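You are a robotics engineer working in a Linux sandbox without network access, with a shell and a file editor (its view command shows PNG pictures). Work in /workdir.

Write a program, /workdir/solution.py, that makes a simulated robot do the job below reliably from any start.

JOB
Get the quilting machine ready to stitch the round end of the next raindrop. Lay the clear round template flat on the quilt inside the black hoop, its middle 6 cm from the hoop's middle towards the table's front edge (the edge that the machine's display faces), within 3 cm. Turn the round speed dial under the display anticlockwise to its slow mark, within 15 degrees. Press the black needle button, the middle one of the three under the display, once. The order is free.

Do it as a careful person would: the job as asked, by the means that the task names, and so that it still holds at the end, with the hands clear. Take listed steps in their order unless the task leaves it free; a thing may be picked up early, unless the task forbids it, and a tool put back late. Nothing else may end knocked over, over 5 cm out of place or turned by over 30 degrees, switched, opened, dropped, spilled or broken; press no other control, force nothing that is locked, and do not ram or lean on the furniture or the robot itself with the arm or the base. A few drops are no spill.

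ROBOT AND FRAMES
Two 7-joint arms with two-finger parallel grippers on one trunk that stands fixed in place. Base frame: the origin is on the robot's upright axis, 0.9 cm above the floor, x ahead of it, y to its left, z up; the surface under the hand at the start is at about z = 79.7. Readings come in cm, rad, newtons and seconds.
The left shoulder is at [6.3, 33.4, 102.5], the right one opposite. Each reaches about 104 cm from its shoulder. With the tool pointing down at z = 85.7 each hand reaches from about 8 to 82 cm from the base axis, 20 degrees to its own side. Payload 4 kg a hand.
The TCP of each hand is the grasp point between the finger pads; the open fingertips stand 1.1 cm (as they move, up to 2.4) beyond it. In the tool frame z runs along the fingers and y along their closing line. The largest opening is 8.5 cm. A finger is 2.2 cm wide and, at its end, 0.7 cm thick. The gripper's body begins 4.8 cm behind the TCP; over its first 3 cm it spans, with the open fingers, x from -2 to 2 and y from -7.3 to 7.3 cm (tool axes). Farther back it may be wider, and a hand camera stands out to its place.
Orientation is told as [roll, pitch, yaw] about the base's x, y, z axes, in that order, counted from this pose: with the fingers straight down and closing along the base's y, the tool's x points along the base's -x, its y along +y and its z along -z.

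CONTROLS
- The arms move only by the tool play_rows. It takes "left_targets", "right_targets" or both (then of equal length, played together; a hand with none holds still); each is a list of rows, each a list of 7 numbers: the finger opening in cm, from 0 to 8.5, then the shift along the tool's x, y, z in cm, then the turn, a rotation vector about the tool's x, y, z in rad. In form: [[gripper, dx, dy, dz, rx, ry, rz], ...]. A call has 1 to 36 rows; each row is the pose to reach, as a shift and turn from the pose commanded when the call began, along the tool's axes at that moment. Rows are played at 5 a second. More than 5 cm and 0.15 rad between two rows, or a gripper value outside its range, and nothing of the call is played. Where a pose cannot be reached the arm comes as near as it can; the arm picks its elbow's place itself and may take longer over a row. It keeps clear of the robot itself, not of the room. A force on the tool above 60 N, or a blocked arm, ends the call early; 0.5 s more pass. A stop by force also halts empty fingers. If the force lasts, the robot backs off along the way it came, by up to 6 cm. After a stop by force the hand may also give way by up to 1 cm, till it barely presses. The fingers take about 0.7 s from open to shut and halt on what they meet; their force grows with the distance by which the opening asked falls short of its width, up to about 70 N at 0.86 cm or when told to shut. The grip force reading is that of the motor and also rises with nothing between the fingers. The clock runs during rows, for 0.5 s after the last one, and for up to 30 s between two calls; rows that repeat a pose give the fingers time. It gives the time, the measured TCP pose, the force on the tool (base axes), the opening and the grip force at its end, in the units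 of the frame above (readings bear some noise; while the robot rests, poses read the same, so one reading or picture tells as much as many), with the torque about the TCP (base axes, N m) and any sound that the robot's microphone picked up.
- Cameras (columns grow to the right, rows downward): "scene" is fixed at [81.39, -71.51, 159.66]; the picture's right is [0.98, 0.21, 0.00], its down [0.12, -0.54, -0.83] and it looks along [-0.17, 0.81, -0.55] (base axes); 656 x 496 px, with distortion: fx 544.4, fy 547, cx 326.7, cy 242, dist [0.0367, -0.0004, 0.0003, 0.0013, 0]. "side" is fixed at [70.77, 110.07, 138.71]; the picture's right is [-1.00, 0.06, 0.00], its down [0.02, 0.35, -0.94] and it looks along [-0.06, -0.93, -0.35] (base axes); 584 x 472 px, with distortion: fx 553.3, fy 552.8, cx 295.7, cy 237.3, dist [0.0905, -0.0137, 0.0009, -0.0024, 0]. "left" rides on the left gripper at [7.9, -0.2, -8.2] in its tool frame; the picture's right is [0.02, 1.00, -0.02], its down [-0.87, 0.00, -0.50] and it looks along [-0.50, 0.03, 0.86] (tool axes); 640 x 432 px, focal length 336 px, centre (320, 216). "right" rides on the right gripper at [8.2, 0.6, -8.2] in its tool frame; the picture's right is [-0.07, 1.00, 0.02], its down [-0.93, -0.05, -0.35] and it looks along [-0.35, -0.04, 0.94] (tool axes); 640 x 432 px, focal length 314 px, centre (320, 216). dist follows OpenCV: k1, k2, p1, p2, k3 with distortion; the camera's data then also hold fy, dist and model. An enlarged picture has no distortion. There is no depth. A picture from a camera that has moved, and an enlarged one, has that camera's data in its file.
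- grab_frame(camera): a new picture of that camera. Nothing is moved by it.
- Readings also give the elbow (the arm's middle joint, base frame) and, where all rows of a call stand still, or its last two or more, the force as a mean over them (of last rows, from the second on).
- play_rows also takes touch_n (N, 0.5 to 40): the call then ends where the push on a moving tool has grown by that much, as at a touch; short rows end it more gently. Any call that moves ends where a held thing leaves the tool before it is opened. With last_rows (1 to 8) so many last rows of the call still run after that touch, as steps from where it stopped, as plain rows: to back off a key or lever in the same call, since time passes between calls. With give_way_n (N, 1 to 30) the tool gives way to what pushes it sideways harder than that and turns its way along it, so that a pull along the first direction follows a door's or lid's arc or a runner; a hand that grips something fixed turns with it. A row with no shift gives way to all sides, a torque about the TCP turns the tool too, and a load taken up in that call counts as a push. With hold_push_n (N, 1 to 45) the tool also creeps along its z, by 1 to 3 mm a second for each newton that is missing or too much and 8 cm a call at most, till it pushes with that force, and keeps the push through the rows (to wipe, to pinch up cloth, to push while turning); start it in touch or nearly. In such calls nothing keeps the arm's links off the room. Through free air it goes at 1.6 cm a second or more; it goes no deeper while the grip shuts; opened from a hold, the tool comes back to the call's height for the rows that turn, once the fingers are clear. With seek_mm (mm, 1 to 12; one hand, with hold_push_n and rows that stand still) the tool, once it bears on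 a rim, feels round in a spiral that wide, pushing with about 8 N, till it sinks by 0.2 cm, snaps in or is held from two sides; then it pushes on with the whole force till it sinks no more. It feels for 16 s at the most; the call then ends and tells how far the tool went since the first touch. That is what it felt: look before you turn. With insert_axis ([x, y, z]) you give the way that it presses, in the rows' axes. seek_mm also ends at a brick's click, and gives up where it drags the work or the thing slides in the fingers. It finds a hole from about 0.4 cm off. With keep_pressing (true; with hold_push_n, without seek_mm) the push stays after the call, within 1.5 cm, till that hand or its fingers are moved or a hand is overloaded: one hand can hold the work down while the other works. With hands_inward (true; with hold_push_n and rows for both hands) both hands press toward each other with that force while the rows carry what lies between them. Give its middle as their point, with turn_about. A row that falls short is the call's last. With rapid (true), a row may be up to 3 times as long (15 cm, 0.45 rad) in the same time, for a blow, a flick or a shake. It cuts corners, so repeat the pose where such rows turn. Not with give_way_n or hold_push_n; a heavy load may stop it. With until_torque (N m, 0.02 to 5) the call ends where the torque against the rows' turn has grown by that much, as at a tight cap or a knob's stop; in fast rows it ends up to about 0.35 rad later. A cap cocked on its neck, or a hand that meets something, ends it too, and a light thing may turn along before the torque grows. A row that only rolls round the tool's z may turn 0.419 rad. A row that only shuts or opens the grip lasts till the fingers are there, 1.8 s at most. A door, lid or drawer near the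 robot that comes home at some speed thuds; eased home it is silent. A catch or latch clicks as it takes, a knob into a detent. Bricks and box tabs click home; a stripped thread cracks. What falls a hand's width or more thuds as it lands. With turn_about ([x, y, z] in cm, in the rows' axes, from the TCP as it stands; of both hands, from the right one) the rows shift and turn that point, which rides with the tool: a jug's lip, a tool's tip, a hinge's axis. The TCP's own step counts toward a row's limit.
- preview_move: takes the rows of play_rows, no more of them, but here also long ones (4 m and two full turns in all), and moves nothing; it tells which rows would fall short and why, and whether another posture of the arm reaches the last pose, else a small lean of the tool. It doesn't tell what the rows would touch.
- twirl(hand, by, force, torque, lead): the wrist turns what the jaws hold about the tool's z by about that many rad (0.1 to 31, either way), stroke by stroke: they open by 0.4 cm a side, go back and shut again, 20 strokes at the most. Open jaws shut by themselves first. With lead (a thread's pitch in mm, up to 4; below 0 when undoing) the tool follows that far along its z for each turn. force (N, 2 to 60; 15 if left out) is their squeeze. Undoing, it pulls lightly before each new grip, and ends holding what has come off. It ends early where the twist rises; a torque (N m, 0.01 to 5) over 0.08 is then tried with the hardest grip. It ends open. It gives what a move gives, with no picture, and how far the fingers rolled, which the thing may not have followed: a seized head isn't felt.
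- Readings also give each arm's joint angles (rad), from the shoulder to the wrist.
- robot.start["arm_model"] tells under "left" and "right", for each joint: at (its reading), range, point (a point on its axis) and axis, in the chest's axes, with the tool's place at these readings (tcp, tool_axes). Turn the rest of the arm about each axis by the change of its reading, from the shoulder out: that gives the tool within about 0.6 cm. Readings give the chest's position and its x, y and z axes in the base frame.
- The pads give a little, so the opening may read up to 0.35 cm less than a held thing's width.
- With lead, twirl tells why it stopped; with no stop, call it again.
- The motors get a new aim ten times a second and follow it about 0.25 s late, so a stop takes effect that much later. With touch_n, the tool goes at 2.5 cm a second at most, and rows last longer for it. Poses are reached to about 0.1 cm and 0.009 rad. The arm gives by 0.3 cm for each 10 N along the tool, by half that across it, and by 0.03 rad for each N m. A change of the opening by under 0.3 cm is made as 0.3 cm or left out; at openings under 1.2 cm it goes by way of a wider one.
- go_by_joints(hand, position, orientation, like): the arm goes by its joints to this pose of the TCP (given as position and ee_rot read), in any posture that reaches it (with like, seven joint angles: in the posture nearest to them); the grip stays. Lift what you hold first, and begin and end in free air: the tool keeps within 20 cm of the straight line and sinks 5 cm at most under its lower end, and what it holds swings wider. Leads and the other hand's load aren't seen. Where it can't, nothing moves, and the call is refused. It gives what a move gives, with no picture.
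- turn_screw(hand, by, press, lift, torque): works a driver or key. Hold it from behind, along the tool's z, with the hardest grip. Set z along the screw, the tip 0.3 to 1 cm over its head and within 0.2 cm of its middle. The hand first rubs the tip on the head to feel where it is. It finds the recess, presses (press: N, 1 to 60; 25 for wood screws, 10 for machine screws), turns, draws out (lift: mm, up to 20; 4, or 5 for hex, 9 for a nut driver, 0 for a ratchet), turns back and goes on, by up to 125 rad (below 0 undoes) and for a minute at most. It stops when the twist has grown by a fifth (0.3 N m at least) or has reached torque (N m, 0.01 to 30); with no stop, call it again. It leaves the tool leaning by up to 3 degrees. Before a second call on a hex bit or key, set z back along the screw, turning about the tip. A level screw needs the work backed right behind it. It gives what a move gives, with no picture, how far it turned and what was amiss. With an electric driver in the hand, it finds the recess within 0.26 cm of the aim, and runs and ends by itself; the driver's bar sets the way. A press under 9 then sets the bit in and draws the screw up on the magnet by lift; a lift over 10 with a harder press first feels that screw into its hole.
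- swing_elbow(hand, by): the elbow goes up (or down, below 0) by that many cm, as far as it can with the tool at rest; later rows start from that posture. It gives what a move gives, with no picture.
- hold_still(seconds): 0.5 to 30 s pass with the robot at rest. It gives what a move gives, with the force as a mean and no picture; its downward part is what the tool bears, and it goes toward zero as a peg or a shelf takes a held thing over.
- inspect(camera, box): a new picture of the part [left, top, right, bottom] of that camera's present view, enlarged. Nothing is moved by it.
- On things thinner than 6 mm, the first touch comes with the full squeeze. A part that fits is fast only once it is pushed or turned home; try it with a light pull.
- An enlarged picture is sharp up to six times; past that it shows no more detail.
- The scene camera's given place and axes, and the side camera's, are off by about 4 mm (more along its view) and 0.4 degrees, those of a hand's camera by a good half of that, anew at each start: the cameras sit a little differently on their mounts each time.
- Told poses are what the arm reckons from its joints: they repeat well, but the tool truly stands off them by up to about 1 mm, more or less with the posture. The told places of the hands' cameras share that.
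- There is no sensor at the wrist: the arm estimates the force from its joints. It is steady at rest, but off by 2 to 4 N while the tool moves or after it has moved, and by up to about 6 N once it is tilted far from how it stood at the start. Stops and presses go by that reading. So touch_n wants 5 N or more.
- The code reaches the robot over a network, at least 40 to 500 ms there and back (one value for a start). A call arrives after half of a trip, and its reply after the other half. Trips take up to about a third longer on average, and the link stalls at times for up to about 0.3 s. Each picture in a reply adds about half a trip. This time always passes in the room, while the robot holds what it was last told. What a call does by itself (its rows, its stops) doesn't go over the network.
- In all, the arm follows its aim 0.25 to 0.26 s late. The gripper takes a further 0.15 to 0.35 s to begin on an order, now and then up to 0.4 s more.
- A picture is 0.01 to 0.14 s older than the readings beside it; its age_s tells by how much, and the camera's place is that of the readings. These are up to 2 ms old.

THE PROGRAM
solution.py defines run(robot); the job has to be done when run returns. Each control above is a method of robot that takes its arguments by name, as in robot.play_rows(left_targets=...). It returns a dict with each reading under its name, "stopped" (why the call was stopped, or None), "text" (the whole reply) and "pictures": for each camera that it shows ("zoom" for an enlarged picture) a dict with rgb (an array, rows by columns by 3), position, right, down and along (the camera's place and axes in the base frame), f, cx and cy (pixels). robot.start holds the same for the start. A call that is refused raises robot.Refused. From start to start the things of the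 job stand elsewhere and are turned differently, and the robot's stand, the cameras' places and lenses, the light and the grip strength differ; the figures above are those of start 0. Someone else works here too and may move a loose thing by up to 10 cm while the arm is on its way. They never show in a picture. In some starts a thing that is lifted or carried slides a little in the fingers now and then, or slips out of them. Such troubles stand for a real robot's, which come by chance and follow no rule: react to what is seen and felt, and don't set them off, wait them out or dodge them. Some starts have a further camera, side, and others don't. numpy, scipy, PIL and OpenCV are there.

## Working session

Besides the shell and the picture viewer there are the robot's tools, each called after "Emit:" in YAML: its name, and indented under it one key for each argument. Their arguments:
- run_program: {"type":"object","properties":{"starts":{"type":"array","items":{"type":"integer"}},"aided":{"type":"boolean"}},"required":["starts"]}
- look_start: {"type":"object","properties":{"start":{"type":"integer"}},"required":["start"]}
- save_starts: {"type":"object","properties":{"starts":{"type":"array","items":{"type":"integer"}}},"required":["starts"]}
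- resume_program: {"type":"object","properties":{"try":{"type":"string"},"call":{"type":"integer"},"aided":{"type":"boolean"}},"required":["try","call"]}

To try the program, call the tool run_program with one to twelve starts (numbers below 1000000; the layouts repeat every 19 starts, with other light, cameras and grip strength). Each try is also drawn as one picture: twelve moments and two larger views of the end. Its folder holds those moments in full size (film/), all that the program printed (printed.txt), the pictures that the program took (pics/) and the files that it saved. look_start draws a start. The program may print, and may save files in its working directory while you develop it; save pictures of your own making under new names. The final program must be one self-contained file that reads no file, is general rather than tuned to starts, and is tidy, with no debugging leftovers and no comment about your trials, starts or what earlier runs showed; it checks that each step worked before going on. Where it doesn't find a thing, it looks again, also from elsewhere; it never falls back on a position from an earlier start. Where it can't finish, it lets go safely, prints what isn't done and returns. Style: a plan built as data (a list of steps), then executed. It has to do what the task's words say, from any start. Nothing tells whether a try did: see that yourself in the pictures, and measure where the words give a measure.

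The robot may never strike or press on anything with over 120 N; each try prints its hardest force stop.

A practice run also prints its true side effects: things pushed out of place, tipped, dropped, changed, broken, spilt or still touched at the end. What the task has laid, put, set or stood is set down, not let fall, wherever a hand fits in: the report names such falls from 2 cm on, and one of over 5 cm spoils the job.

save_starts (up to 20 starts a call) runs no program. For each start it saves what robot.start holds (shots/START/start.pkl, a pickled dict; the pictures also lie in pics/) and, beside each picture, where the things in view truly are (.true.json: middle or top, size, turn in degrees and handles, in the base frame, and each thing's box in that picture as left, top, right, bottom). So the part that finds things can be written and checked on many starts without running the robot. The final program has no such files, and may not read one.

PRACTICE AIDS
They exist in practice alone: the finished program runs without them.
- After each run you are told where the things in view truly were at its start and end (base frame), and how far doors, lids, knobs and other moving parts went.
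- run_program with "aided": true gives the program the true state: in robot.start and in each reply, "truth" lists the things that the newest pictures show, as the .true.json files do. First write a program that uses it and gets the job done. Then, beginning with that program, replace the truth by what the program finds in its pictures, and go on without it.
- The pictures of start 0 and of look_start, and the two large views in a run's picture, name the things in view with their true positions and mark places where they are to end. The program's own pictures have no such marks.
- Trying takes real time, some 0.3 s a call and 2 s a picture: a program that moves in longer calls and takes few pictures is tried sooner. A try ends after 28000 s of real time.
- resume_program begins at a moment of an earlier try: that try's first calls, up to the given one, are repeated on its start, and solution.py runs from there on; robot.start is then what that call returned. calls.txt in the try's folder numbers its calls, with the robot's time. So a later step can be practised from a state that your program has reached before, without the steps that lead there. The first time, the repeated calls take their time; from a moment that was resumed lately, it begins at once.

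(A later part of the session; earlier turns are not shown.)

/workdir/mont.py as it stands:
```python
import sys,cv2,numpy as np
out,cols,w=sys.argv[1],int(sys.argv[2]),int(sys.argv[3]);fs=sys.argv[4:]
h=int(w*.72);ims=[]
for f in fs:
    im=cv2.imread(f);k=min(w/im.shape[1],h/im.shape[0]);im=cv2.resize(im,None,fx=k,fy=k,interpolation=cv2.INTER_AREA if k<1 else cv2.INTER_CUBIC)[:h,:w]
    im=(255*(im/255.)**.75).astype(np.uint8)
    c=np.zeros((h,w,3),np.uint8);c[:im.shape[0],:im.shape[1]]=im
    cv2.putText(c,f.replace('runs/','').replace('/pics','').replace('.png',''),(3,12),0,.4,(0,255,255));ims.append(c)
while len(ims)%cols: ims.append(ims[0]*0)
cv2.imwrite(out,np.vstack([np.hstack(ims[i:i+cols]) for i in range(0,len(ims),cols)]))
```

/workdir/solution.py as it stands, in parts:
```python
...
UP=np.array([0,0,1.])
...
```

View /workdir/pics/o.png

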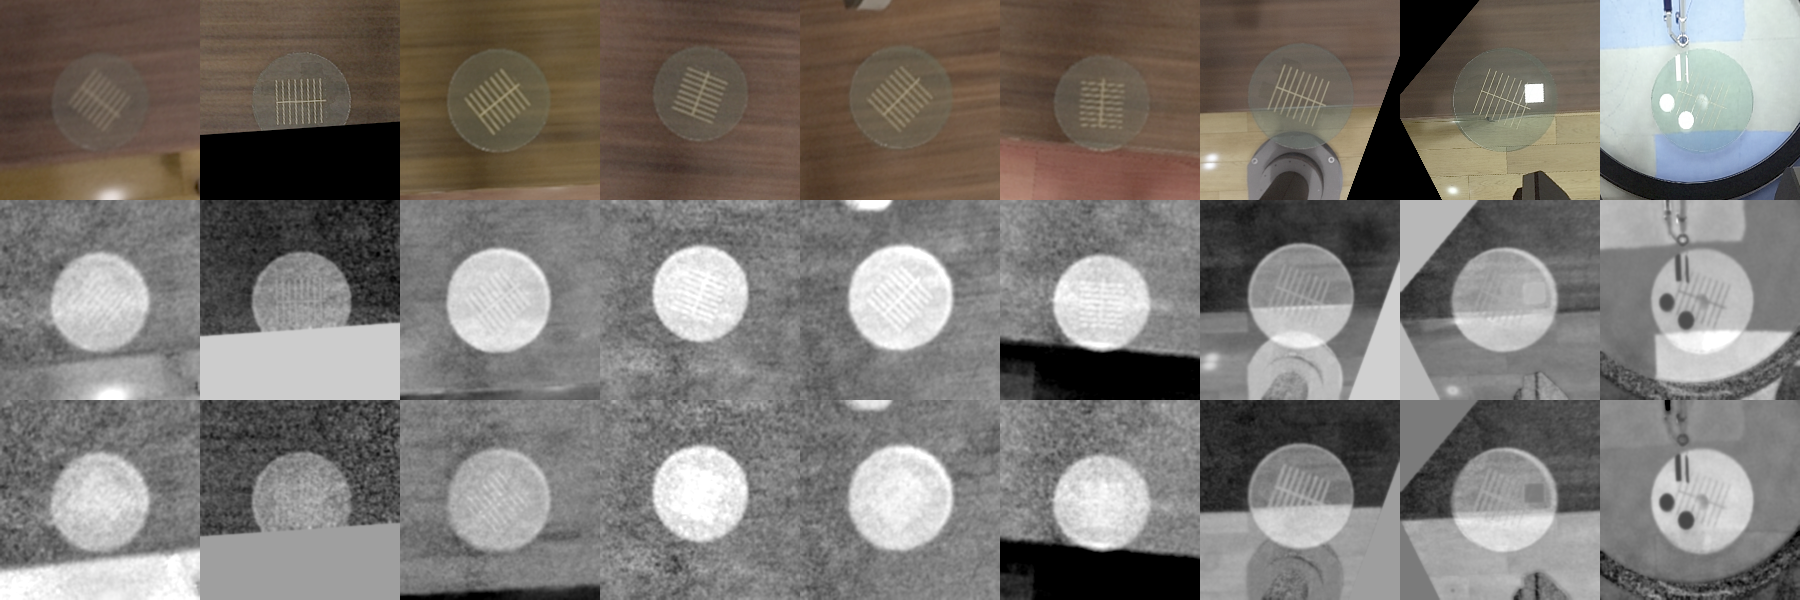

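```bash
cd /workdir; sed -n 14,18p runs/004_start0/printed.txt | grep -o 'q \[.*'
cat > devlog.py <<'E'

# ---- development wrapper ----
import json as _json
class _Log:
    def __init__(s,r): s._r=r;s.start=r.start;s.Refused=r.Refused;s.k=0;s.T={t['name']:t for t in r.start.get('truth',[])};s.pics=[]
    def __getattr__(s,name):
        def call(**kw):
            s.k+=1
            try: o=getattr(s._r,name)(**kw)
            except s.Refused as e:
                print('#%d'%s.k,name,'REFUSED',e);raise
            if o['pictures']:
                T={t['name']:t for t in o.get('truth',[])};s.T.update(T);t=T.get('round quilting template')
                print('#%d'%s.k,name,kw['camera'],t and (t['centre'],t['tilt']),T.get('speed dial',{}).get('now'),T.get('needle bar',{}).get('now'))
                s.pics.append({'call':s.k,'truth':T});_json.dump(s.pics,open('truths.json','w'))
            elif 't' in o:
                for h in ('left','right'):
                    if h+'_targets' in kw or kw.get('hand')==h:
                        ex=[l for l in o['text'].split('\n') if not l.startswith(('left_','right_','t:','chest')) and 'joints allow' not in l]
                        print('#%d'%s.k,name[:4],h[0],o['t'],o[h+'_position'],'f',o[h+'_ft_force'],'w',o[h+'_grip_width'],'q',[round(q,1) for q in o[h+'_joint angles']],' | '.join(ex).replace('the commanded pose now lies on the row\'s line, as far along as the tool got','').replace('the force on the tool changed by as much as was asked','touch'))
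            return o
        return call
_run=run
def run(robot): _run(_Log(robot))
E
cat > exp.py <<'E'
import numpy as np, cv2
from scipy.spatial.transform import Rotation as Rot
R0=np.diag([-1.,1.,-1.]);UP=np.array([0,0,1.])
def unit(v):
    v=np.asarray(v,float); return v/np.linalg.norm(v)
def frame(z,x):
    z=unit(z);x=np.asarray(x,float);x=unit(x-z*(x@z));return np.column_stack([x,np.cross(z,x),z])
def turn(a,d): return Rot.from_rotvec(unit(a)*np.radians(d)).as_matrix()
def tip(w): return np.interp(w,[0,3,4.5,6,7.5,8.5],[2.38,2.33,2.16,1.88,1.45,1.07])
class Hand:
    def __init__(s,robot,name):
        s.r=robot;s.n=name;s.read(robot.start);s.g=8.5
        p=robot.start['pictures'][name];s.cp=s.R.T@(p['position']-s.p);s.cR=s.R.T@frame(p['along'],-p['down'])
    def read(s,o):
        n=s.n;s.p=np.array(o[n+'_position']);s.R=Rot.from_euler('xyz',o[n+'_ee_rot']).as_matrix()@R0
        s.w=o[n+'_grip_width'];return o
    def path(s,ways,step=3.5,tr=.14,**kw):
        rows=[];p0,Ra=s.p,s.R
        for p,R,g in ways:
            rv=Rot.from_matrix(Ra.T@R).as_rotvec()
            n=max(1,int(np.ceil(max(np.linalg.norm(p-p0)/step,np.linalg.norm(rv)/tr))))
            rows+=[(p0+(p-p0)*k/n,Ra@Rot.from_rotvec(rv*k/n).as_matrix(),g) for k in range(1,n+1)]
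            p0,Ra=p,R
        while rows:
            c,rows=rows[:36],rows[36:]
            o=s.read(s.r.play_rows(**{s.n+'_targets':[[float(g)]+(s.R.T@(p-s.p)).tolist()+Rot.from_matrix(s.R.T@R).as_rotvec().tolist() for p,R,g in c]},**kw));s.g=c[-1][2]
            if o['stopped']: return o
        e=s.p-p0;er=Rot.from_matrix(Ra.T@s.R).magnitude()
        if np.linalg.norm(e)>.25 or er>.02: print('     err',e.round(2),round(er,3))
        return o
    def go(s,p,R=None,g=None,**kw): return s.path([(np.asarray(p,float),s.R if R is None else R,s.g if g is None else g)],**kw)
    def joints(s,p,R,like):
        try: s.read(s.r.go_by_joints(hand=s.n,position=p.tolist(),orientation=Rot.from_matrix(R@R0).as_euler('xyz').tolist(),like=like))
        except s.r.Refused: s.go(p,R)
    def view(s,eye,at,top=UP):
        R=frame(np.subtract(at,eye),top)@s.cR.T;return eye-R@s.cp,R
    def pic(s): return s.r.grab_frame(camera=s.n)
def run(robot):
    T=robot.T;L=Hand(robot,'left');R=Hand(robot,'right');A=np.array
    bed=A(T['machine bed']['top']);s=T['machine bed']['size'][0]/34
    n=unit(T['speed dial']['axis']);l=np.cross(UP,n);z=bed[2]
    R.go(*R.view(A([24,-12,124]),A([36,-12,75]),[-1,0,0]));R.pic()
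    R.go(*R.view(A([38,-12,120]),A([46,-12,75]),[-1,0,0]));R.pic()
    R.joints(A([42,-28,z+28]),frame(-UP,[1,0,0]),[.15,.3,0,1.5,0,1.3,0])
    L.joints(*L.view(A([45,14,118]),A([83,9,93])),[.65,.35,0,2.3,-.8,-1,.3]);L.pic()
    dial=A(T['speed dial']['pivot']);btn=A(T['needle up and down button']['handles'][0])
    F=frame(n,UP)
    def panel():
        L.go(*L.view(dial-n*20+UP*2,dial+UP*2));L.pic()
    panel()
    def hoop():
        L.go(*L.view(bed-n*28+UP*24,bed-n*7),g=8.5);L.pic()
    hoop()
    L.go(btn-n*4.4,F,0)
    L.go(btn-n*3.4,F,0)
    L.path([(btn-n*1.5,F,0),(btn-n*3.5,F,0)],step=.25,touch_n=12,last_rows=8)
    L.path([(btn-n*7,F,6),(dial-n*6,F,6)])
    L.go(dial-n*2.8,F,6,step=.5,touch_n=8)
    L.path([(L.p,L.R,3.1*s-.4)]*4)
    o=L.go(L.p,turn(n,-68)@L.R,tr=.1);print(o['left_wrist_torque'],o['left_grasp_force']);L.pic()
    o=L.go(L.p,turn(n,-8)@L.R,tr=.02,until_torque=.3);print(o['left_wrist_torque'])
    L.go(L.p,g=6);L.go(dial-n*8,g=6);L.g=8.5
    panel();hoop()
    def disc():
        c=A(T['round quilting template']['centre']);c[2]=z;return c
    r=T['round quilting template']['size'][0]/2
    e=bed-n*57*s;e=e+l*(-13-e[1]);h=turn(UP,-45)@n;c2=e+n*.36*r
    th=38
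    def pose(q,dip,w):
        a=np.radians(dip);Z=h*np.cos(a)-UP*np.sin(a);Y=h*np.sin(a)+UP*np.cos(a)
        return q-Z*tip(w)+Y*w/2,frame(Z,np.cross(UP,h)),w
    L.go(A([52,32,z+25]),pose(e,th,4)[1])
    c=disc();u=unit(c2+h*3-c);D=frame(-UP,-u);back=np.sqrt(r*r-2.5**2)+1.1
    R.go(c-u*(back+1.5)+UP*14,D,5);R.pic()
    c=disc();u=unit(c2+h*3-c);D=frame(-UP,-u)
    R.go(c-u*(back+1.5)+UP*4.5,D,5);R.pic()
    if np.linalg.norm(c-disc())>.5:
        c=disc();u=unit(c2+h*3-c);D=frame(-UP,-u);R.go(c-u*(back+1.5)+UP*4.5,D,5)
    R.go(R.p-UP*4,D,step=.3,touch_n=6);hz=UP*(R.p[2]-z+.18)
    a=R.p+UP*.18;b=c2+h*3-u*back+hz;R.go(a,D)
    k=int(np.linalg.norm(b-a)/9)+1
    for i in range(1,k+1): R.go(a+(b-a)*i/k,D,step=1)
    ang=np.degrees(np.arctan2(np.cross(-u,h)[2],-u@h))
    R.path([(c2+h*3+turn(UP,a)@-u*(back+1)+hz+UP*.8,turn(UP,a)@D,5) for a in np.linspace(0,ang,16)],tr=.145);R.pic()
    D=frame(-UP,h)
    R.path([(c2+h*(4+back)+hz,D,5),(c2+h*back+hz,D,5)],step=.5);R.pic();print(c2)
    rim=c2-h*r-np.cross(UP,h)*.4
    q0=rim+h*1.-UP*.85
    p,P,w=pose(q0-h*2.5,th,3.6)
    L.joints(p+UP*7,P,[.93,1.05,-.8,2.29,-.88,-1.36,-1.03]);L.pic()
    L.go(p,P,w,step=1.5)
    L.go(*pose(q0,th,3.6),step=.5,touch_n=7)
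    a=np.radians(th);q1=rim+h*(2*r-.5)+(2*r-3.3)*(-h*np.cos(a)+UP*np.sin(a))
    qa=q0+UP*1.3;qb=q1-.45*(h*np.sin(a)+UP*np.cos(a))
    L.path([pose(qa+(qb-qa)*k,th,w) for k,w in ((0,3.6),(.25,3),(.5,2.4),(.75,1.9),(1,1.5))],step=.4);R.pic()
    L.path([pose(q1,th,.6)[:2]+(0,)]*3);R.pic()
    R.path([(R.p+h*1.5+UP*.5,D,5),(R.p+h*9+UP*14,D,8.5)]);R.pic()
    goal=bed-n*(2.5*s+5)-l*.9+UP*.4;far=goal+h*(r-.5)
    R.go(*R.view(goal-n*20-l*24+UP*33,goal-n*6));R.pic()
    p,P,w=pose(far+(2*r-3.3)*(-h*np.cos(a)+UP*np.sin(a))-np.cross(UP,h)*.4,th,.6)
    L.path([(L.p+UP*1+n*4,P,0),(L.p+UP*4.5+n*14,P,0),(p+UP*4-n*2,P,0)],step=2.5);R.pic()
    c=A(T['round quilting template']['centre']);off=L.R.T@(c-L.p);print('in hand',off.round(2),'depth',2.4+r-off[2])
    if L.w<.25:
        R.go(*R.view(c-n*10+UP*30,c));R.pic();return
    dep=2.4+r-off[2]
    def rel(tilt,dip,d,w):
        t,a=np.radians([tilt,dip]);return pose(far-np.cross(UP,h)*off[0]+2*r*(-h*np.cos(t)+UP*np.sin(t))+d*(h*np.cos(a)-UP*np.sin(a)),dip,w)
    p=rel(th,th,dep,.6)[0]
    L.path([(p+UP*2,P,0),(p,P,0)],step=.5,touch_n=6);R.pic()
    L.go(L.p,g=1.5);R.pic()
    L.path([rel(32,42,min(dep,2.8),2.4),rel(24,46,min(dep,2.4),3.2),rel(16,50,min(dep,1.8),4)],step=.5);R.pic()
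    L.path([rel(11,50,min(dep,1.1),4),rel(6,50,.3,4)],step=.3);R.pic()
    L.path([rel(6,50,-1,4),rel(6,50,-9,4)],step=1.2);R.pic();print('goal',goal)
    hoop()
E
cat exp.py devlog.py > solution.py
```

```text
q [ 0.5   1.08 -0.93  1.19  0.84  1.25  3.03] None
q [ 0.04  0.81 -0.99  1.96  0.89  0.89  2.92] None
q [-0.11  0.79 -1.33  1.83  0.82  1.23  2.94] None
q [-0.58  1.12 -2.16  1.66  1.    2.05  3.06] None
```

Emit:
run_program:
  starts: [12]
  aided: true

```text
start 12: the program ran to its end; ended at 144 s after 66 calls; force stops 0; side effects: none; picture: runs/005_start12/film.png
truly, at the start (base frame, cm): round quilting template middle [38.1, 3.9, 69.7], turned 112.0 degrees; machine bed top [83.0, 10.6, 69.4], turned -86.0 degrees; speed dial middle [76.4, 10.2, 90.1], turned to 70.0 degrees (shut 0.0, open 140.0); needle up and down button middle [77.0, 10.2, 95.1], slid to -0.0 (shut 0.0, open 0.2); start and stop button middle [76.8, 13.4, 95.1], slid to -0.0 (shut 0.0, open 0.2); machine lamp button middle [77.2, 7.1, 95.1], slid to -0.0 (shut 0.0, open 0.2); machine power switch middle [84.6, 14.1, 93.8], turned to 7.0 degrees (shut -7.0, open 7.0)
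truly, at the end (base frame, cm): round quilting template middle [75.7, 9.1, 70.0], turned 115.0 degrees; machine bed top [83.0, 10.6, 69.4], turned -86.0 degrees; speed dial middle [76.4, 10.2, 90.1], turned to 0.6 degrees (shut 0.0, open 140.0); needle up and down button middle [77.0, 10.2, 95.1], slid to -0.0 (shut 0.0, open 0.2); machine lamp button middle [77.2, 7.1, 95.1], slid to -0.0 (shut 0.0, open 0.2); start and stop button middle [76.8, 13.4, 95.1], slid to -0.0 (shut 0.0, open 0.2); quilting hoop middle [80.9, 10.1, 71.4], turned -86.0 degrees; quilting foot middle [82.8, 11.6, 73.4], slid to -0.0 (shut 0.0, open 0.8); needle bar middle [83.1, 10.6, 73.5], slid to -0.0 (shut 0.0, open 3.0); thread tension dial middle [84.6, 7.1, 91.1], turned to 70.0 degrees (shut 0.0, open 140.0); machine power switch middle [84.6, 14.1, 93.8], turned to 7.0 degrees (shut -7.0, open 7.0); foot lifter lever middle [88.1, 14.7, 88.3], turned to -0.0 degrees (shut 0.0, open 50.0); patchwork quilt middle [90.7, 9.6, 70.4], its own corners [[55.4, 46.7, 69.9], [59.5, -30.3, 69.8], [125.7, -27.5, 69.8], [127.7, 49.3, 69.8]], 87% lying open; handwheel middle [93.8, 6.9, 94.5], turned to 359.2 degrees (shut 0.0, open 360.0); practice quilt square middle [71.0, -47.5, 69.7], its own corners [[59.6, -38.7, 69.7], [62.1, -58.8, 69.7], [82.3, -56.2, 69.7], [79.7, -36.2, 69.7]], 100% lying open
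truly, parts that move: speed dial turns from 0 (shut) to 140 (open) degrees: 70 at the start, 0.6 to 70 on the way, 0.6 at the end; needle up and down button slides from 0 (shut) to 2 (open) mm: -0 at the start, -0 to -0 on the way, -0 at the end; start and stop button slides from 0 (shut) to 2 (open) mm: -0 at the start, -0 to -0 on the way, -0 at the end; machine lamp button slides from 0 (shut) to 2 (open) mm: -0 at the start, -0 to -0 on the way, -0 at the end; machine power switch turns from -7 (shut) to 7 (open) degrees: 7 at the start, 7 to 7 on the way, 7 at the end; thread tension dial turns from 0 (shut) to 140 (open) degrees: 70 at the start, 70 to 70 on the way, 70 at the end; foot lifter lever turns from 0 (shut) to 50 (open) degrees: -0 at the start, -0 to -0 on the way, -0 at the end; handwheel turns from 0 (shut) to 360 (open) degrees: 0 at the start, 0 to 359.2 on the way, 359.2 at the end
, 71.53] f [1.5, 0.5, 2.0] w 5.05 q [0.5, 0.8, 0.0, 2.2, -0.2, 0.2, -1.1] 
#40 grab_frame right ([33.4, -12.8, 69.7], 0) 0.6 -0.0
[ 33.29504403 -12.86626861  69.4       ]
#41 go_b l 99.7 [28.01, -8.8, 78.36] f [-0.2, -2.1, 1.9] w 8.51 q [0.9, 1.1, -0.7, 2.4, -0.8, -1.5, -1.2] 
#42 grab_frame left ([33.4, -12.8, 69.7], 0) 0.6 None
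#43 play l 102.4 [28.08, -8.73, 71.42] f [1.6, -0.7, 1.0] w 3.6 q [0.9, 1.3, -0.6, 2.4, -0.6, -1.6, -1.3] 
#44 play l 104.3 [29.95, -10.32, 71.36] f [0.9, -0.2, 1.2] w 3.6 q [0.9, 1.3, -0.6, 2.3, -0.6, -1.5, -1.2] 
#45 play l 107.7 [31.39, -11.67, 74.56] f [0.8, -1.1, 1.5] w 1.45 q [0.8, 1.2, -0.6, 2.3, -0.6, -1.4, -1.2] 
#46 grab_frame right ([33.7, -13.2, 72.1], 34) 0.6 None
#47 play l 110.0 [31.37, -11.79, 74.6] f [0.3, -2.1, 1.3] w 0.56 q [0.8, 1.2, -0.6, 2.3, -0.6, -1.4, -1.2] 
#48 grab_frame right ([33.8, -13.3, 72.4], 38) 0.6 None
#49 play r 113.6 [43.62, -22.03, 85.45] f [-0.7, 0.6, -0.1] w 8.51 q [0.3, 0.5, 0.1, 2.0, -0.0, 0.7, -1.0] 
#50 grab_frame right ([33.8, -13.3, 72.4], 38) 0.6 None
#51 play r 118.4 [58.68, -11.82, 91.85] f [-2.3, 2.2, 1.2] w 8.51 q [-0.8, 1.4, -1.4, 1.9, 1.0, 0.2, 0.5] 
#52 grab_frame right ([33.8, -13.3, 72.4], 38) 0.6 -0.0
#53 play l 124.4 [71.83, 10.37, 79.04] f [1.8, -2.5, 0.6] w 0.56 q [-0.3, 1.1, -0.7, 1.7, 0.2, -0.3, -0.9] 
#54 grab_frame right ([74.3, 9.0, 76.8], 38) 0.6 -0.0
in hand [ 0.62 -0.06  3.55] depth 3.348506997967445
#55 play l 128.0 [73.73, 10.24, 74.96] f [1.2, -2.5, -1.0] w 0.56 q [-0.3, 1.2, -0.7, 1.6, 0.3, -0.3, -0.9] 
#56 grab_frame right ([76.2, 8.7, 72.8], 38) 0.6 -0.0
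#57 play l 130.2 [73.77, 10.25, 75.0] f [1.2, -2.5, -0.7] w 1.49 q [-0.3, 1.2, -0.7, 1.6, 0.3, -0.3, -0.9] 
#58 grab_frame right ([76.2, 8.8, 72.5], 35) 0.6 -0.0
#59 play l 133.1 [72.79, 11.04, 73.85] f [1.1, -1.9, 0.2] w 3.99 q [-0.1, 1.1, -0.5, 1.5, 0.1, -0.0, -1.0] 
#60 grab_frame right ([75.8, 9.1, 71.0], 13) 0.6 -0.0
#61 play l 136.0 [72.13, 11.72, 73.77] f [4.1, -4.1, 0.4] w 3.99 q [-0.1, 1.1, -0.5, 1.6, 0.1, -0.0, -1.0] 
     err [ 0.26 -0.17  0.28] 0.009
#62 grab_frame right ([75.8, 9.1, 70.8], 11) 0.6 -0.0
#63 play l 139.5 [67.08, 15.97, 80.37] f [0.3, -1.5, -0.2] w 3.99 q [-0.3, 0.9, -0.6, 1.8, 0.1, -0.0, -0.9] 
     err [-0.32  0.11 -0.25] 0.009
#64 grab_frame right ([75.7, 9.1, 70.0], 0) 0.6 -0.0
goal [75.7582      9.26387346 69.8       ]
#65 play l 143.3 [60.12, 8.59, 83.21] f [-0.4, -0.2, 1.3] w 8.51 q [1.2, 1.0, 0.6, 2.2, -0.6, -0.9, -0.4] 
#66 grab_frame left ([75.7, 9.1, 70.0], 0) 0.6 -0.0
```

```bash
cd /workdir; sed -n '1,/^#39/p' runs/005_start12/printed.txt | grep -v grab | cut -c1-190; python3 mont.py pics/m.png 4 480 $(ls runs/005_start12/pics/*.png | tail -n +5 | sed -n '1,10p;12p;16p;18p;22p;23p;24p')
```

```text
#1 play r 1.6 [30.27, -12.7, 114.05] f [0.8, -0.7, -1.1] w 8.51 q [0.1, 0.2, -0.7, 1.4, 0.0, 1.8, 2.4] 
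#3 play r 4.3 [43.73, -12.7, 109.47] f [0.3, -2.4, -3.5] w 8.51 q [0.1, 0.6, -0.6, 1.1, 0.2, 1.9, 2.4] 
#5 go_b r 13.8 [41.98, -28.05, 97.44] f [1.5, -1.2, -0.6] w 8.51 q [-0.1, 0.2, -0.3, 1.9, 0.1, 1.1, -0.2] 
#6 go_b l 23.1 [52.38, 12.42, 109.47] f [1.0, -1.0, 2.4] w 8.51 q [0.5, 0.3, -0.2, 2.5, -0.6, -1.2, 0.3] 
#8 play l 26.7 [68.23, 9.05, 89.08] f [0.6, -1.9, 2.2] w 8.51 q [0.8, 1.5, 0.3, 1.7, -0.9, -1.8, -0.2] 
#10 play l 30.1 [60.03, 8.65, 83.23] f [-0.7, -0.9, 1.2] w 8.51 q [0.8, 1.0, 0.1, 2.2, -0.7, -1.1, -0.0] 
#12 play l 32.8 [72.41, 10.01, 95.25] f [-0.3, -0.7, 1.4] w 0.0 q [0.8, 1.0, 0.2, 1.9, -0.7, -1.2, 0.0] 
#13 play l 33.9 [73.44, 9.91, 95.0] f [1.5, -2.0, 0.9] w 0.0 q [0.8, 1.0, 0.3, 1.9, -0.7, -1.2, 0.0] 
#14 play l 38.5 [72.92, 10.03, 95.09] f [1.0, -0.7, 3.3] w 0.0 q [0.8, 1.0, 0.2, 1.9, -0.7, -1.2, 0.0] a touch in row 9; it went on from row 10 | heard: click
     err [-0.39  0.04 -0.01] 0.006
#15 play l 40.1 [71.18, 9.78, 90.07] f [0.5, -0.7, 2.0] w 6.04 q [0.8, 1.1, 0.2, 1.9, -0.8, -1.3, -0.1] 
#16 play l 42.6 [74.37, 10.1, 90.1] f [1.2, 0.4, 1.9] w 6.04 q [0.8, 1.1, 0.2, 1.8, -0.7, -1.3, -0.0] 
#17 play l 45.0 [74.36, 10.07, 90.12] f [2.1, -2.0, 0.5] w 2.84 q [0.8, 1.1, 0.3, 1.8, -0.7, -1.3, -0.0] 
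#18 play l 48.4 [74.34, 10.13, 90.07] f [-1.3, 2.2, 2.5] w 2.84 q [0.5, 1.1, -0.1, 1.8, -0.6, -1.4, -1.0] heard: click
[-0.25, 0.69, 0.05] 18.7
#20 play l 50.9 [74.32, 10.13, 90.08] f [-0.2, 1.3, 2.6] w 2.84 q [0.5, 1.1, -0.1, 1.8, -0.6, -1.4, -1.0] stopped in row 4 (left hand): the torque grew by the amount asked; the commanded pos
[-0.2, 0.79, 0.2]
#21 play l 52.6 [74.32, 10.13, 90.09] f [0.9, -0.6, 2.2] w 6.01 q [0.5, 1.1, -0.1, 1.8, -0.6, -1.4, -1.0] 
#22 play l 53.9 [69.24, 9.67, 90.09] f [0.6, -1.6, 2.2] w 6.01 q [0.6, 1.1, -0.1, 1.9, -0.7, -1.6, -1.1] 
#23 play l 57.0 [68.15, 9.08, 89.07] f [1.2, 0.5, 3.3] w 8.51 q [0.9, 1.5, 0.3, 1.7, -0.9, -1.8, -0.2] 
#25 play l 60.1 [60.05, 8.73, 83.08] f [0.2, 0.4, 1.5] w 8.51 q [0.8, 1.0, 0.1, 2.2, -0.7, -1.1, -0.0] 
#27 play l 65.4 [51.87, 31.85, 94.4] f [0.7, -2.7, 2.8] w 8.51 q [-1.4, 1.0, -1.4, 2.2, 1.2, 0.2, -1.6] 
#28 play r 68.9 [38.9, 10.21, 83.38] f [1.5, 0.3, -2.2] w 5.05 q [0.6, 0.8, -0.6, 1.4, 0.5, 1.0, 0.1] 
#30 play r 71.3 [39.07, 10.16, 73.9] f [0.2, -0.3, 0.4] w 5.05 q [0.6, 1.0, -0.5, 1.5, 0.6, 0.8, 0.1] 
#32 play r 73.3 [40.64, 3.68, 73.86] f [2.1, 0.2, 0.4] w 5.05 q [0.5, 0.9, -0.5, 1.6, 0.6, 0.7, 0.0] 
#33 play r 76.4 [40.7, 3.65, 71.41] f [1.5, 0.2, 3.2] w 5.05 q [0.5, 1.0, -0.4, 1.6, 0.6, 0.7, 0.0] stopped in row 10 (right hand): touch; 
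#34 play r 77.5 [40.67, 3.74, 71.58] f [2.2, 0.4, -0.7] w 5.05 q [0.6, 1.0, -0.4, 1.6, 0.6, 0.7, 0.0] 
#35 play r 80.1 [38.76, -3.32, 71.59] f [1.6, 2.1, 0.5] w 5.05 q [0.5, 0.9, -0.4, 1.9, 0.6, 0.5, 0.0] 
#36 play r 82.7 [36.78, -10.22, 71.65] f [0.4, -0.5, -1.6] w 5.05 q [0.4, 0.8, -0.3, 2.1, 0.7, 0.4, 0.0] 
#37 play r 87.0 [40.04, -18.72, 72.37] f [1.1, 0.6, -1.9] w 5.05 q [0.4, 0.7, 0.0, 2.1, -0.1, 0.3, -1.0] 
#39 play r 90.7 [36.88, -16.04, 71.53] f [1.5, 0.5, 2.0] w 5.05 q [0.5, 0.8, 0.0, 2.2, -0.2, 0.2, -1.1] 
```

View /workdir/pics/m.png

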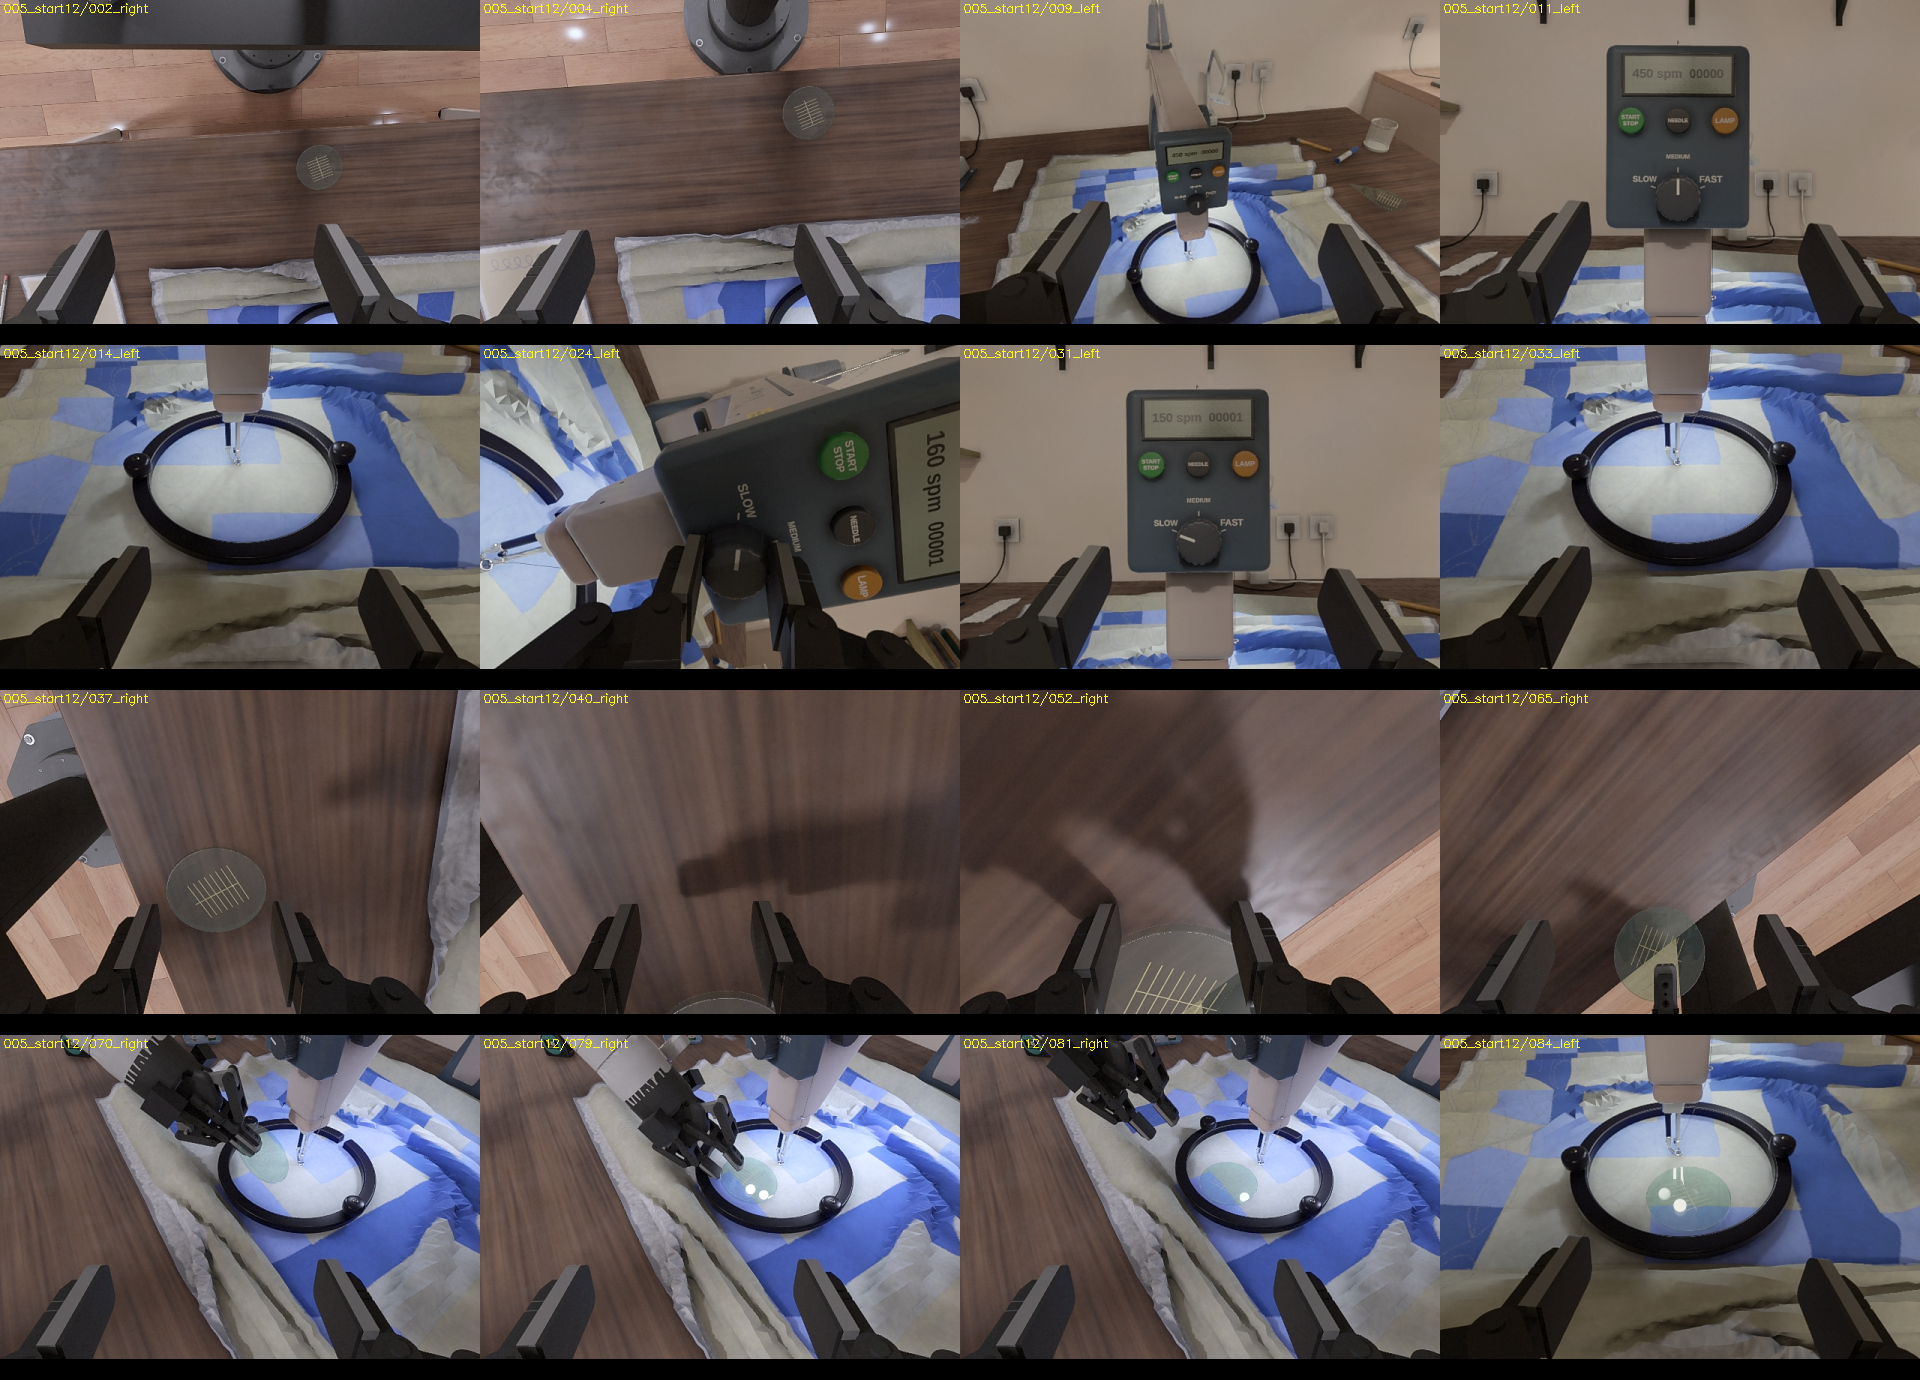

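```bash
cd /workdir; python3 - <<'E'
s=open('exp.py').read()
a=s.index("    R.joints(A([42,-28")
s=s[:a]+'''    L.joints(*L.view(A([45,26,120]),A([83,9,97])),[.1,.3,0,2.3,0,-1,1.5]);L.pic()
    dial=A(T['speed dial']['pivot']);btn=A(T['needle up and down button']['handles'][0])
    L.go(*L.view(btn-n*22+UP*4,btn-UP*4));L.pic()
    L.go(*L.view(btn-n*22+UP*2,btn+n*2-UP*27*s));L.pic()
'''
open('solution.py','w').write(s+open('devlog.py').read())
E
```

```text
(no output)
```

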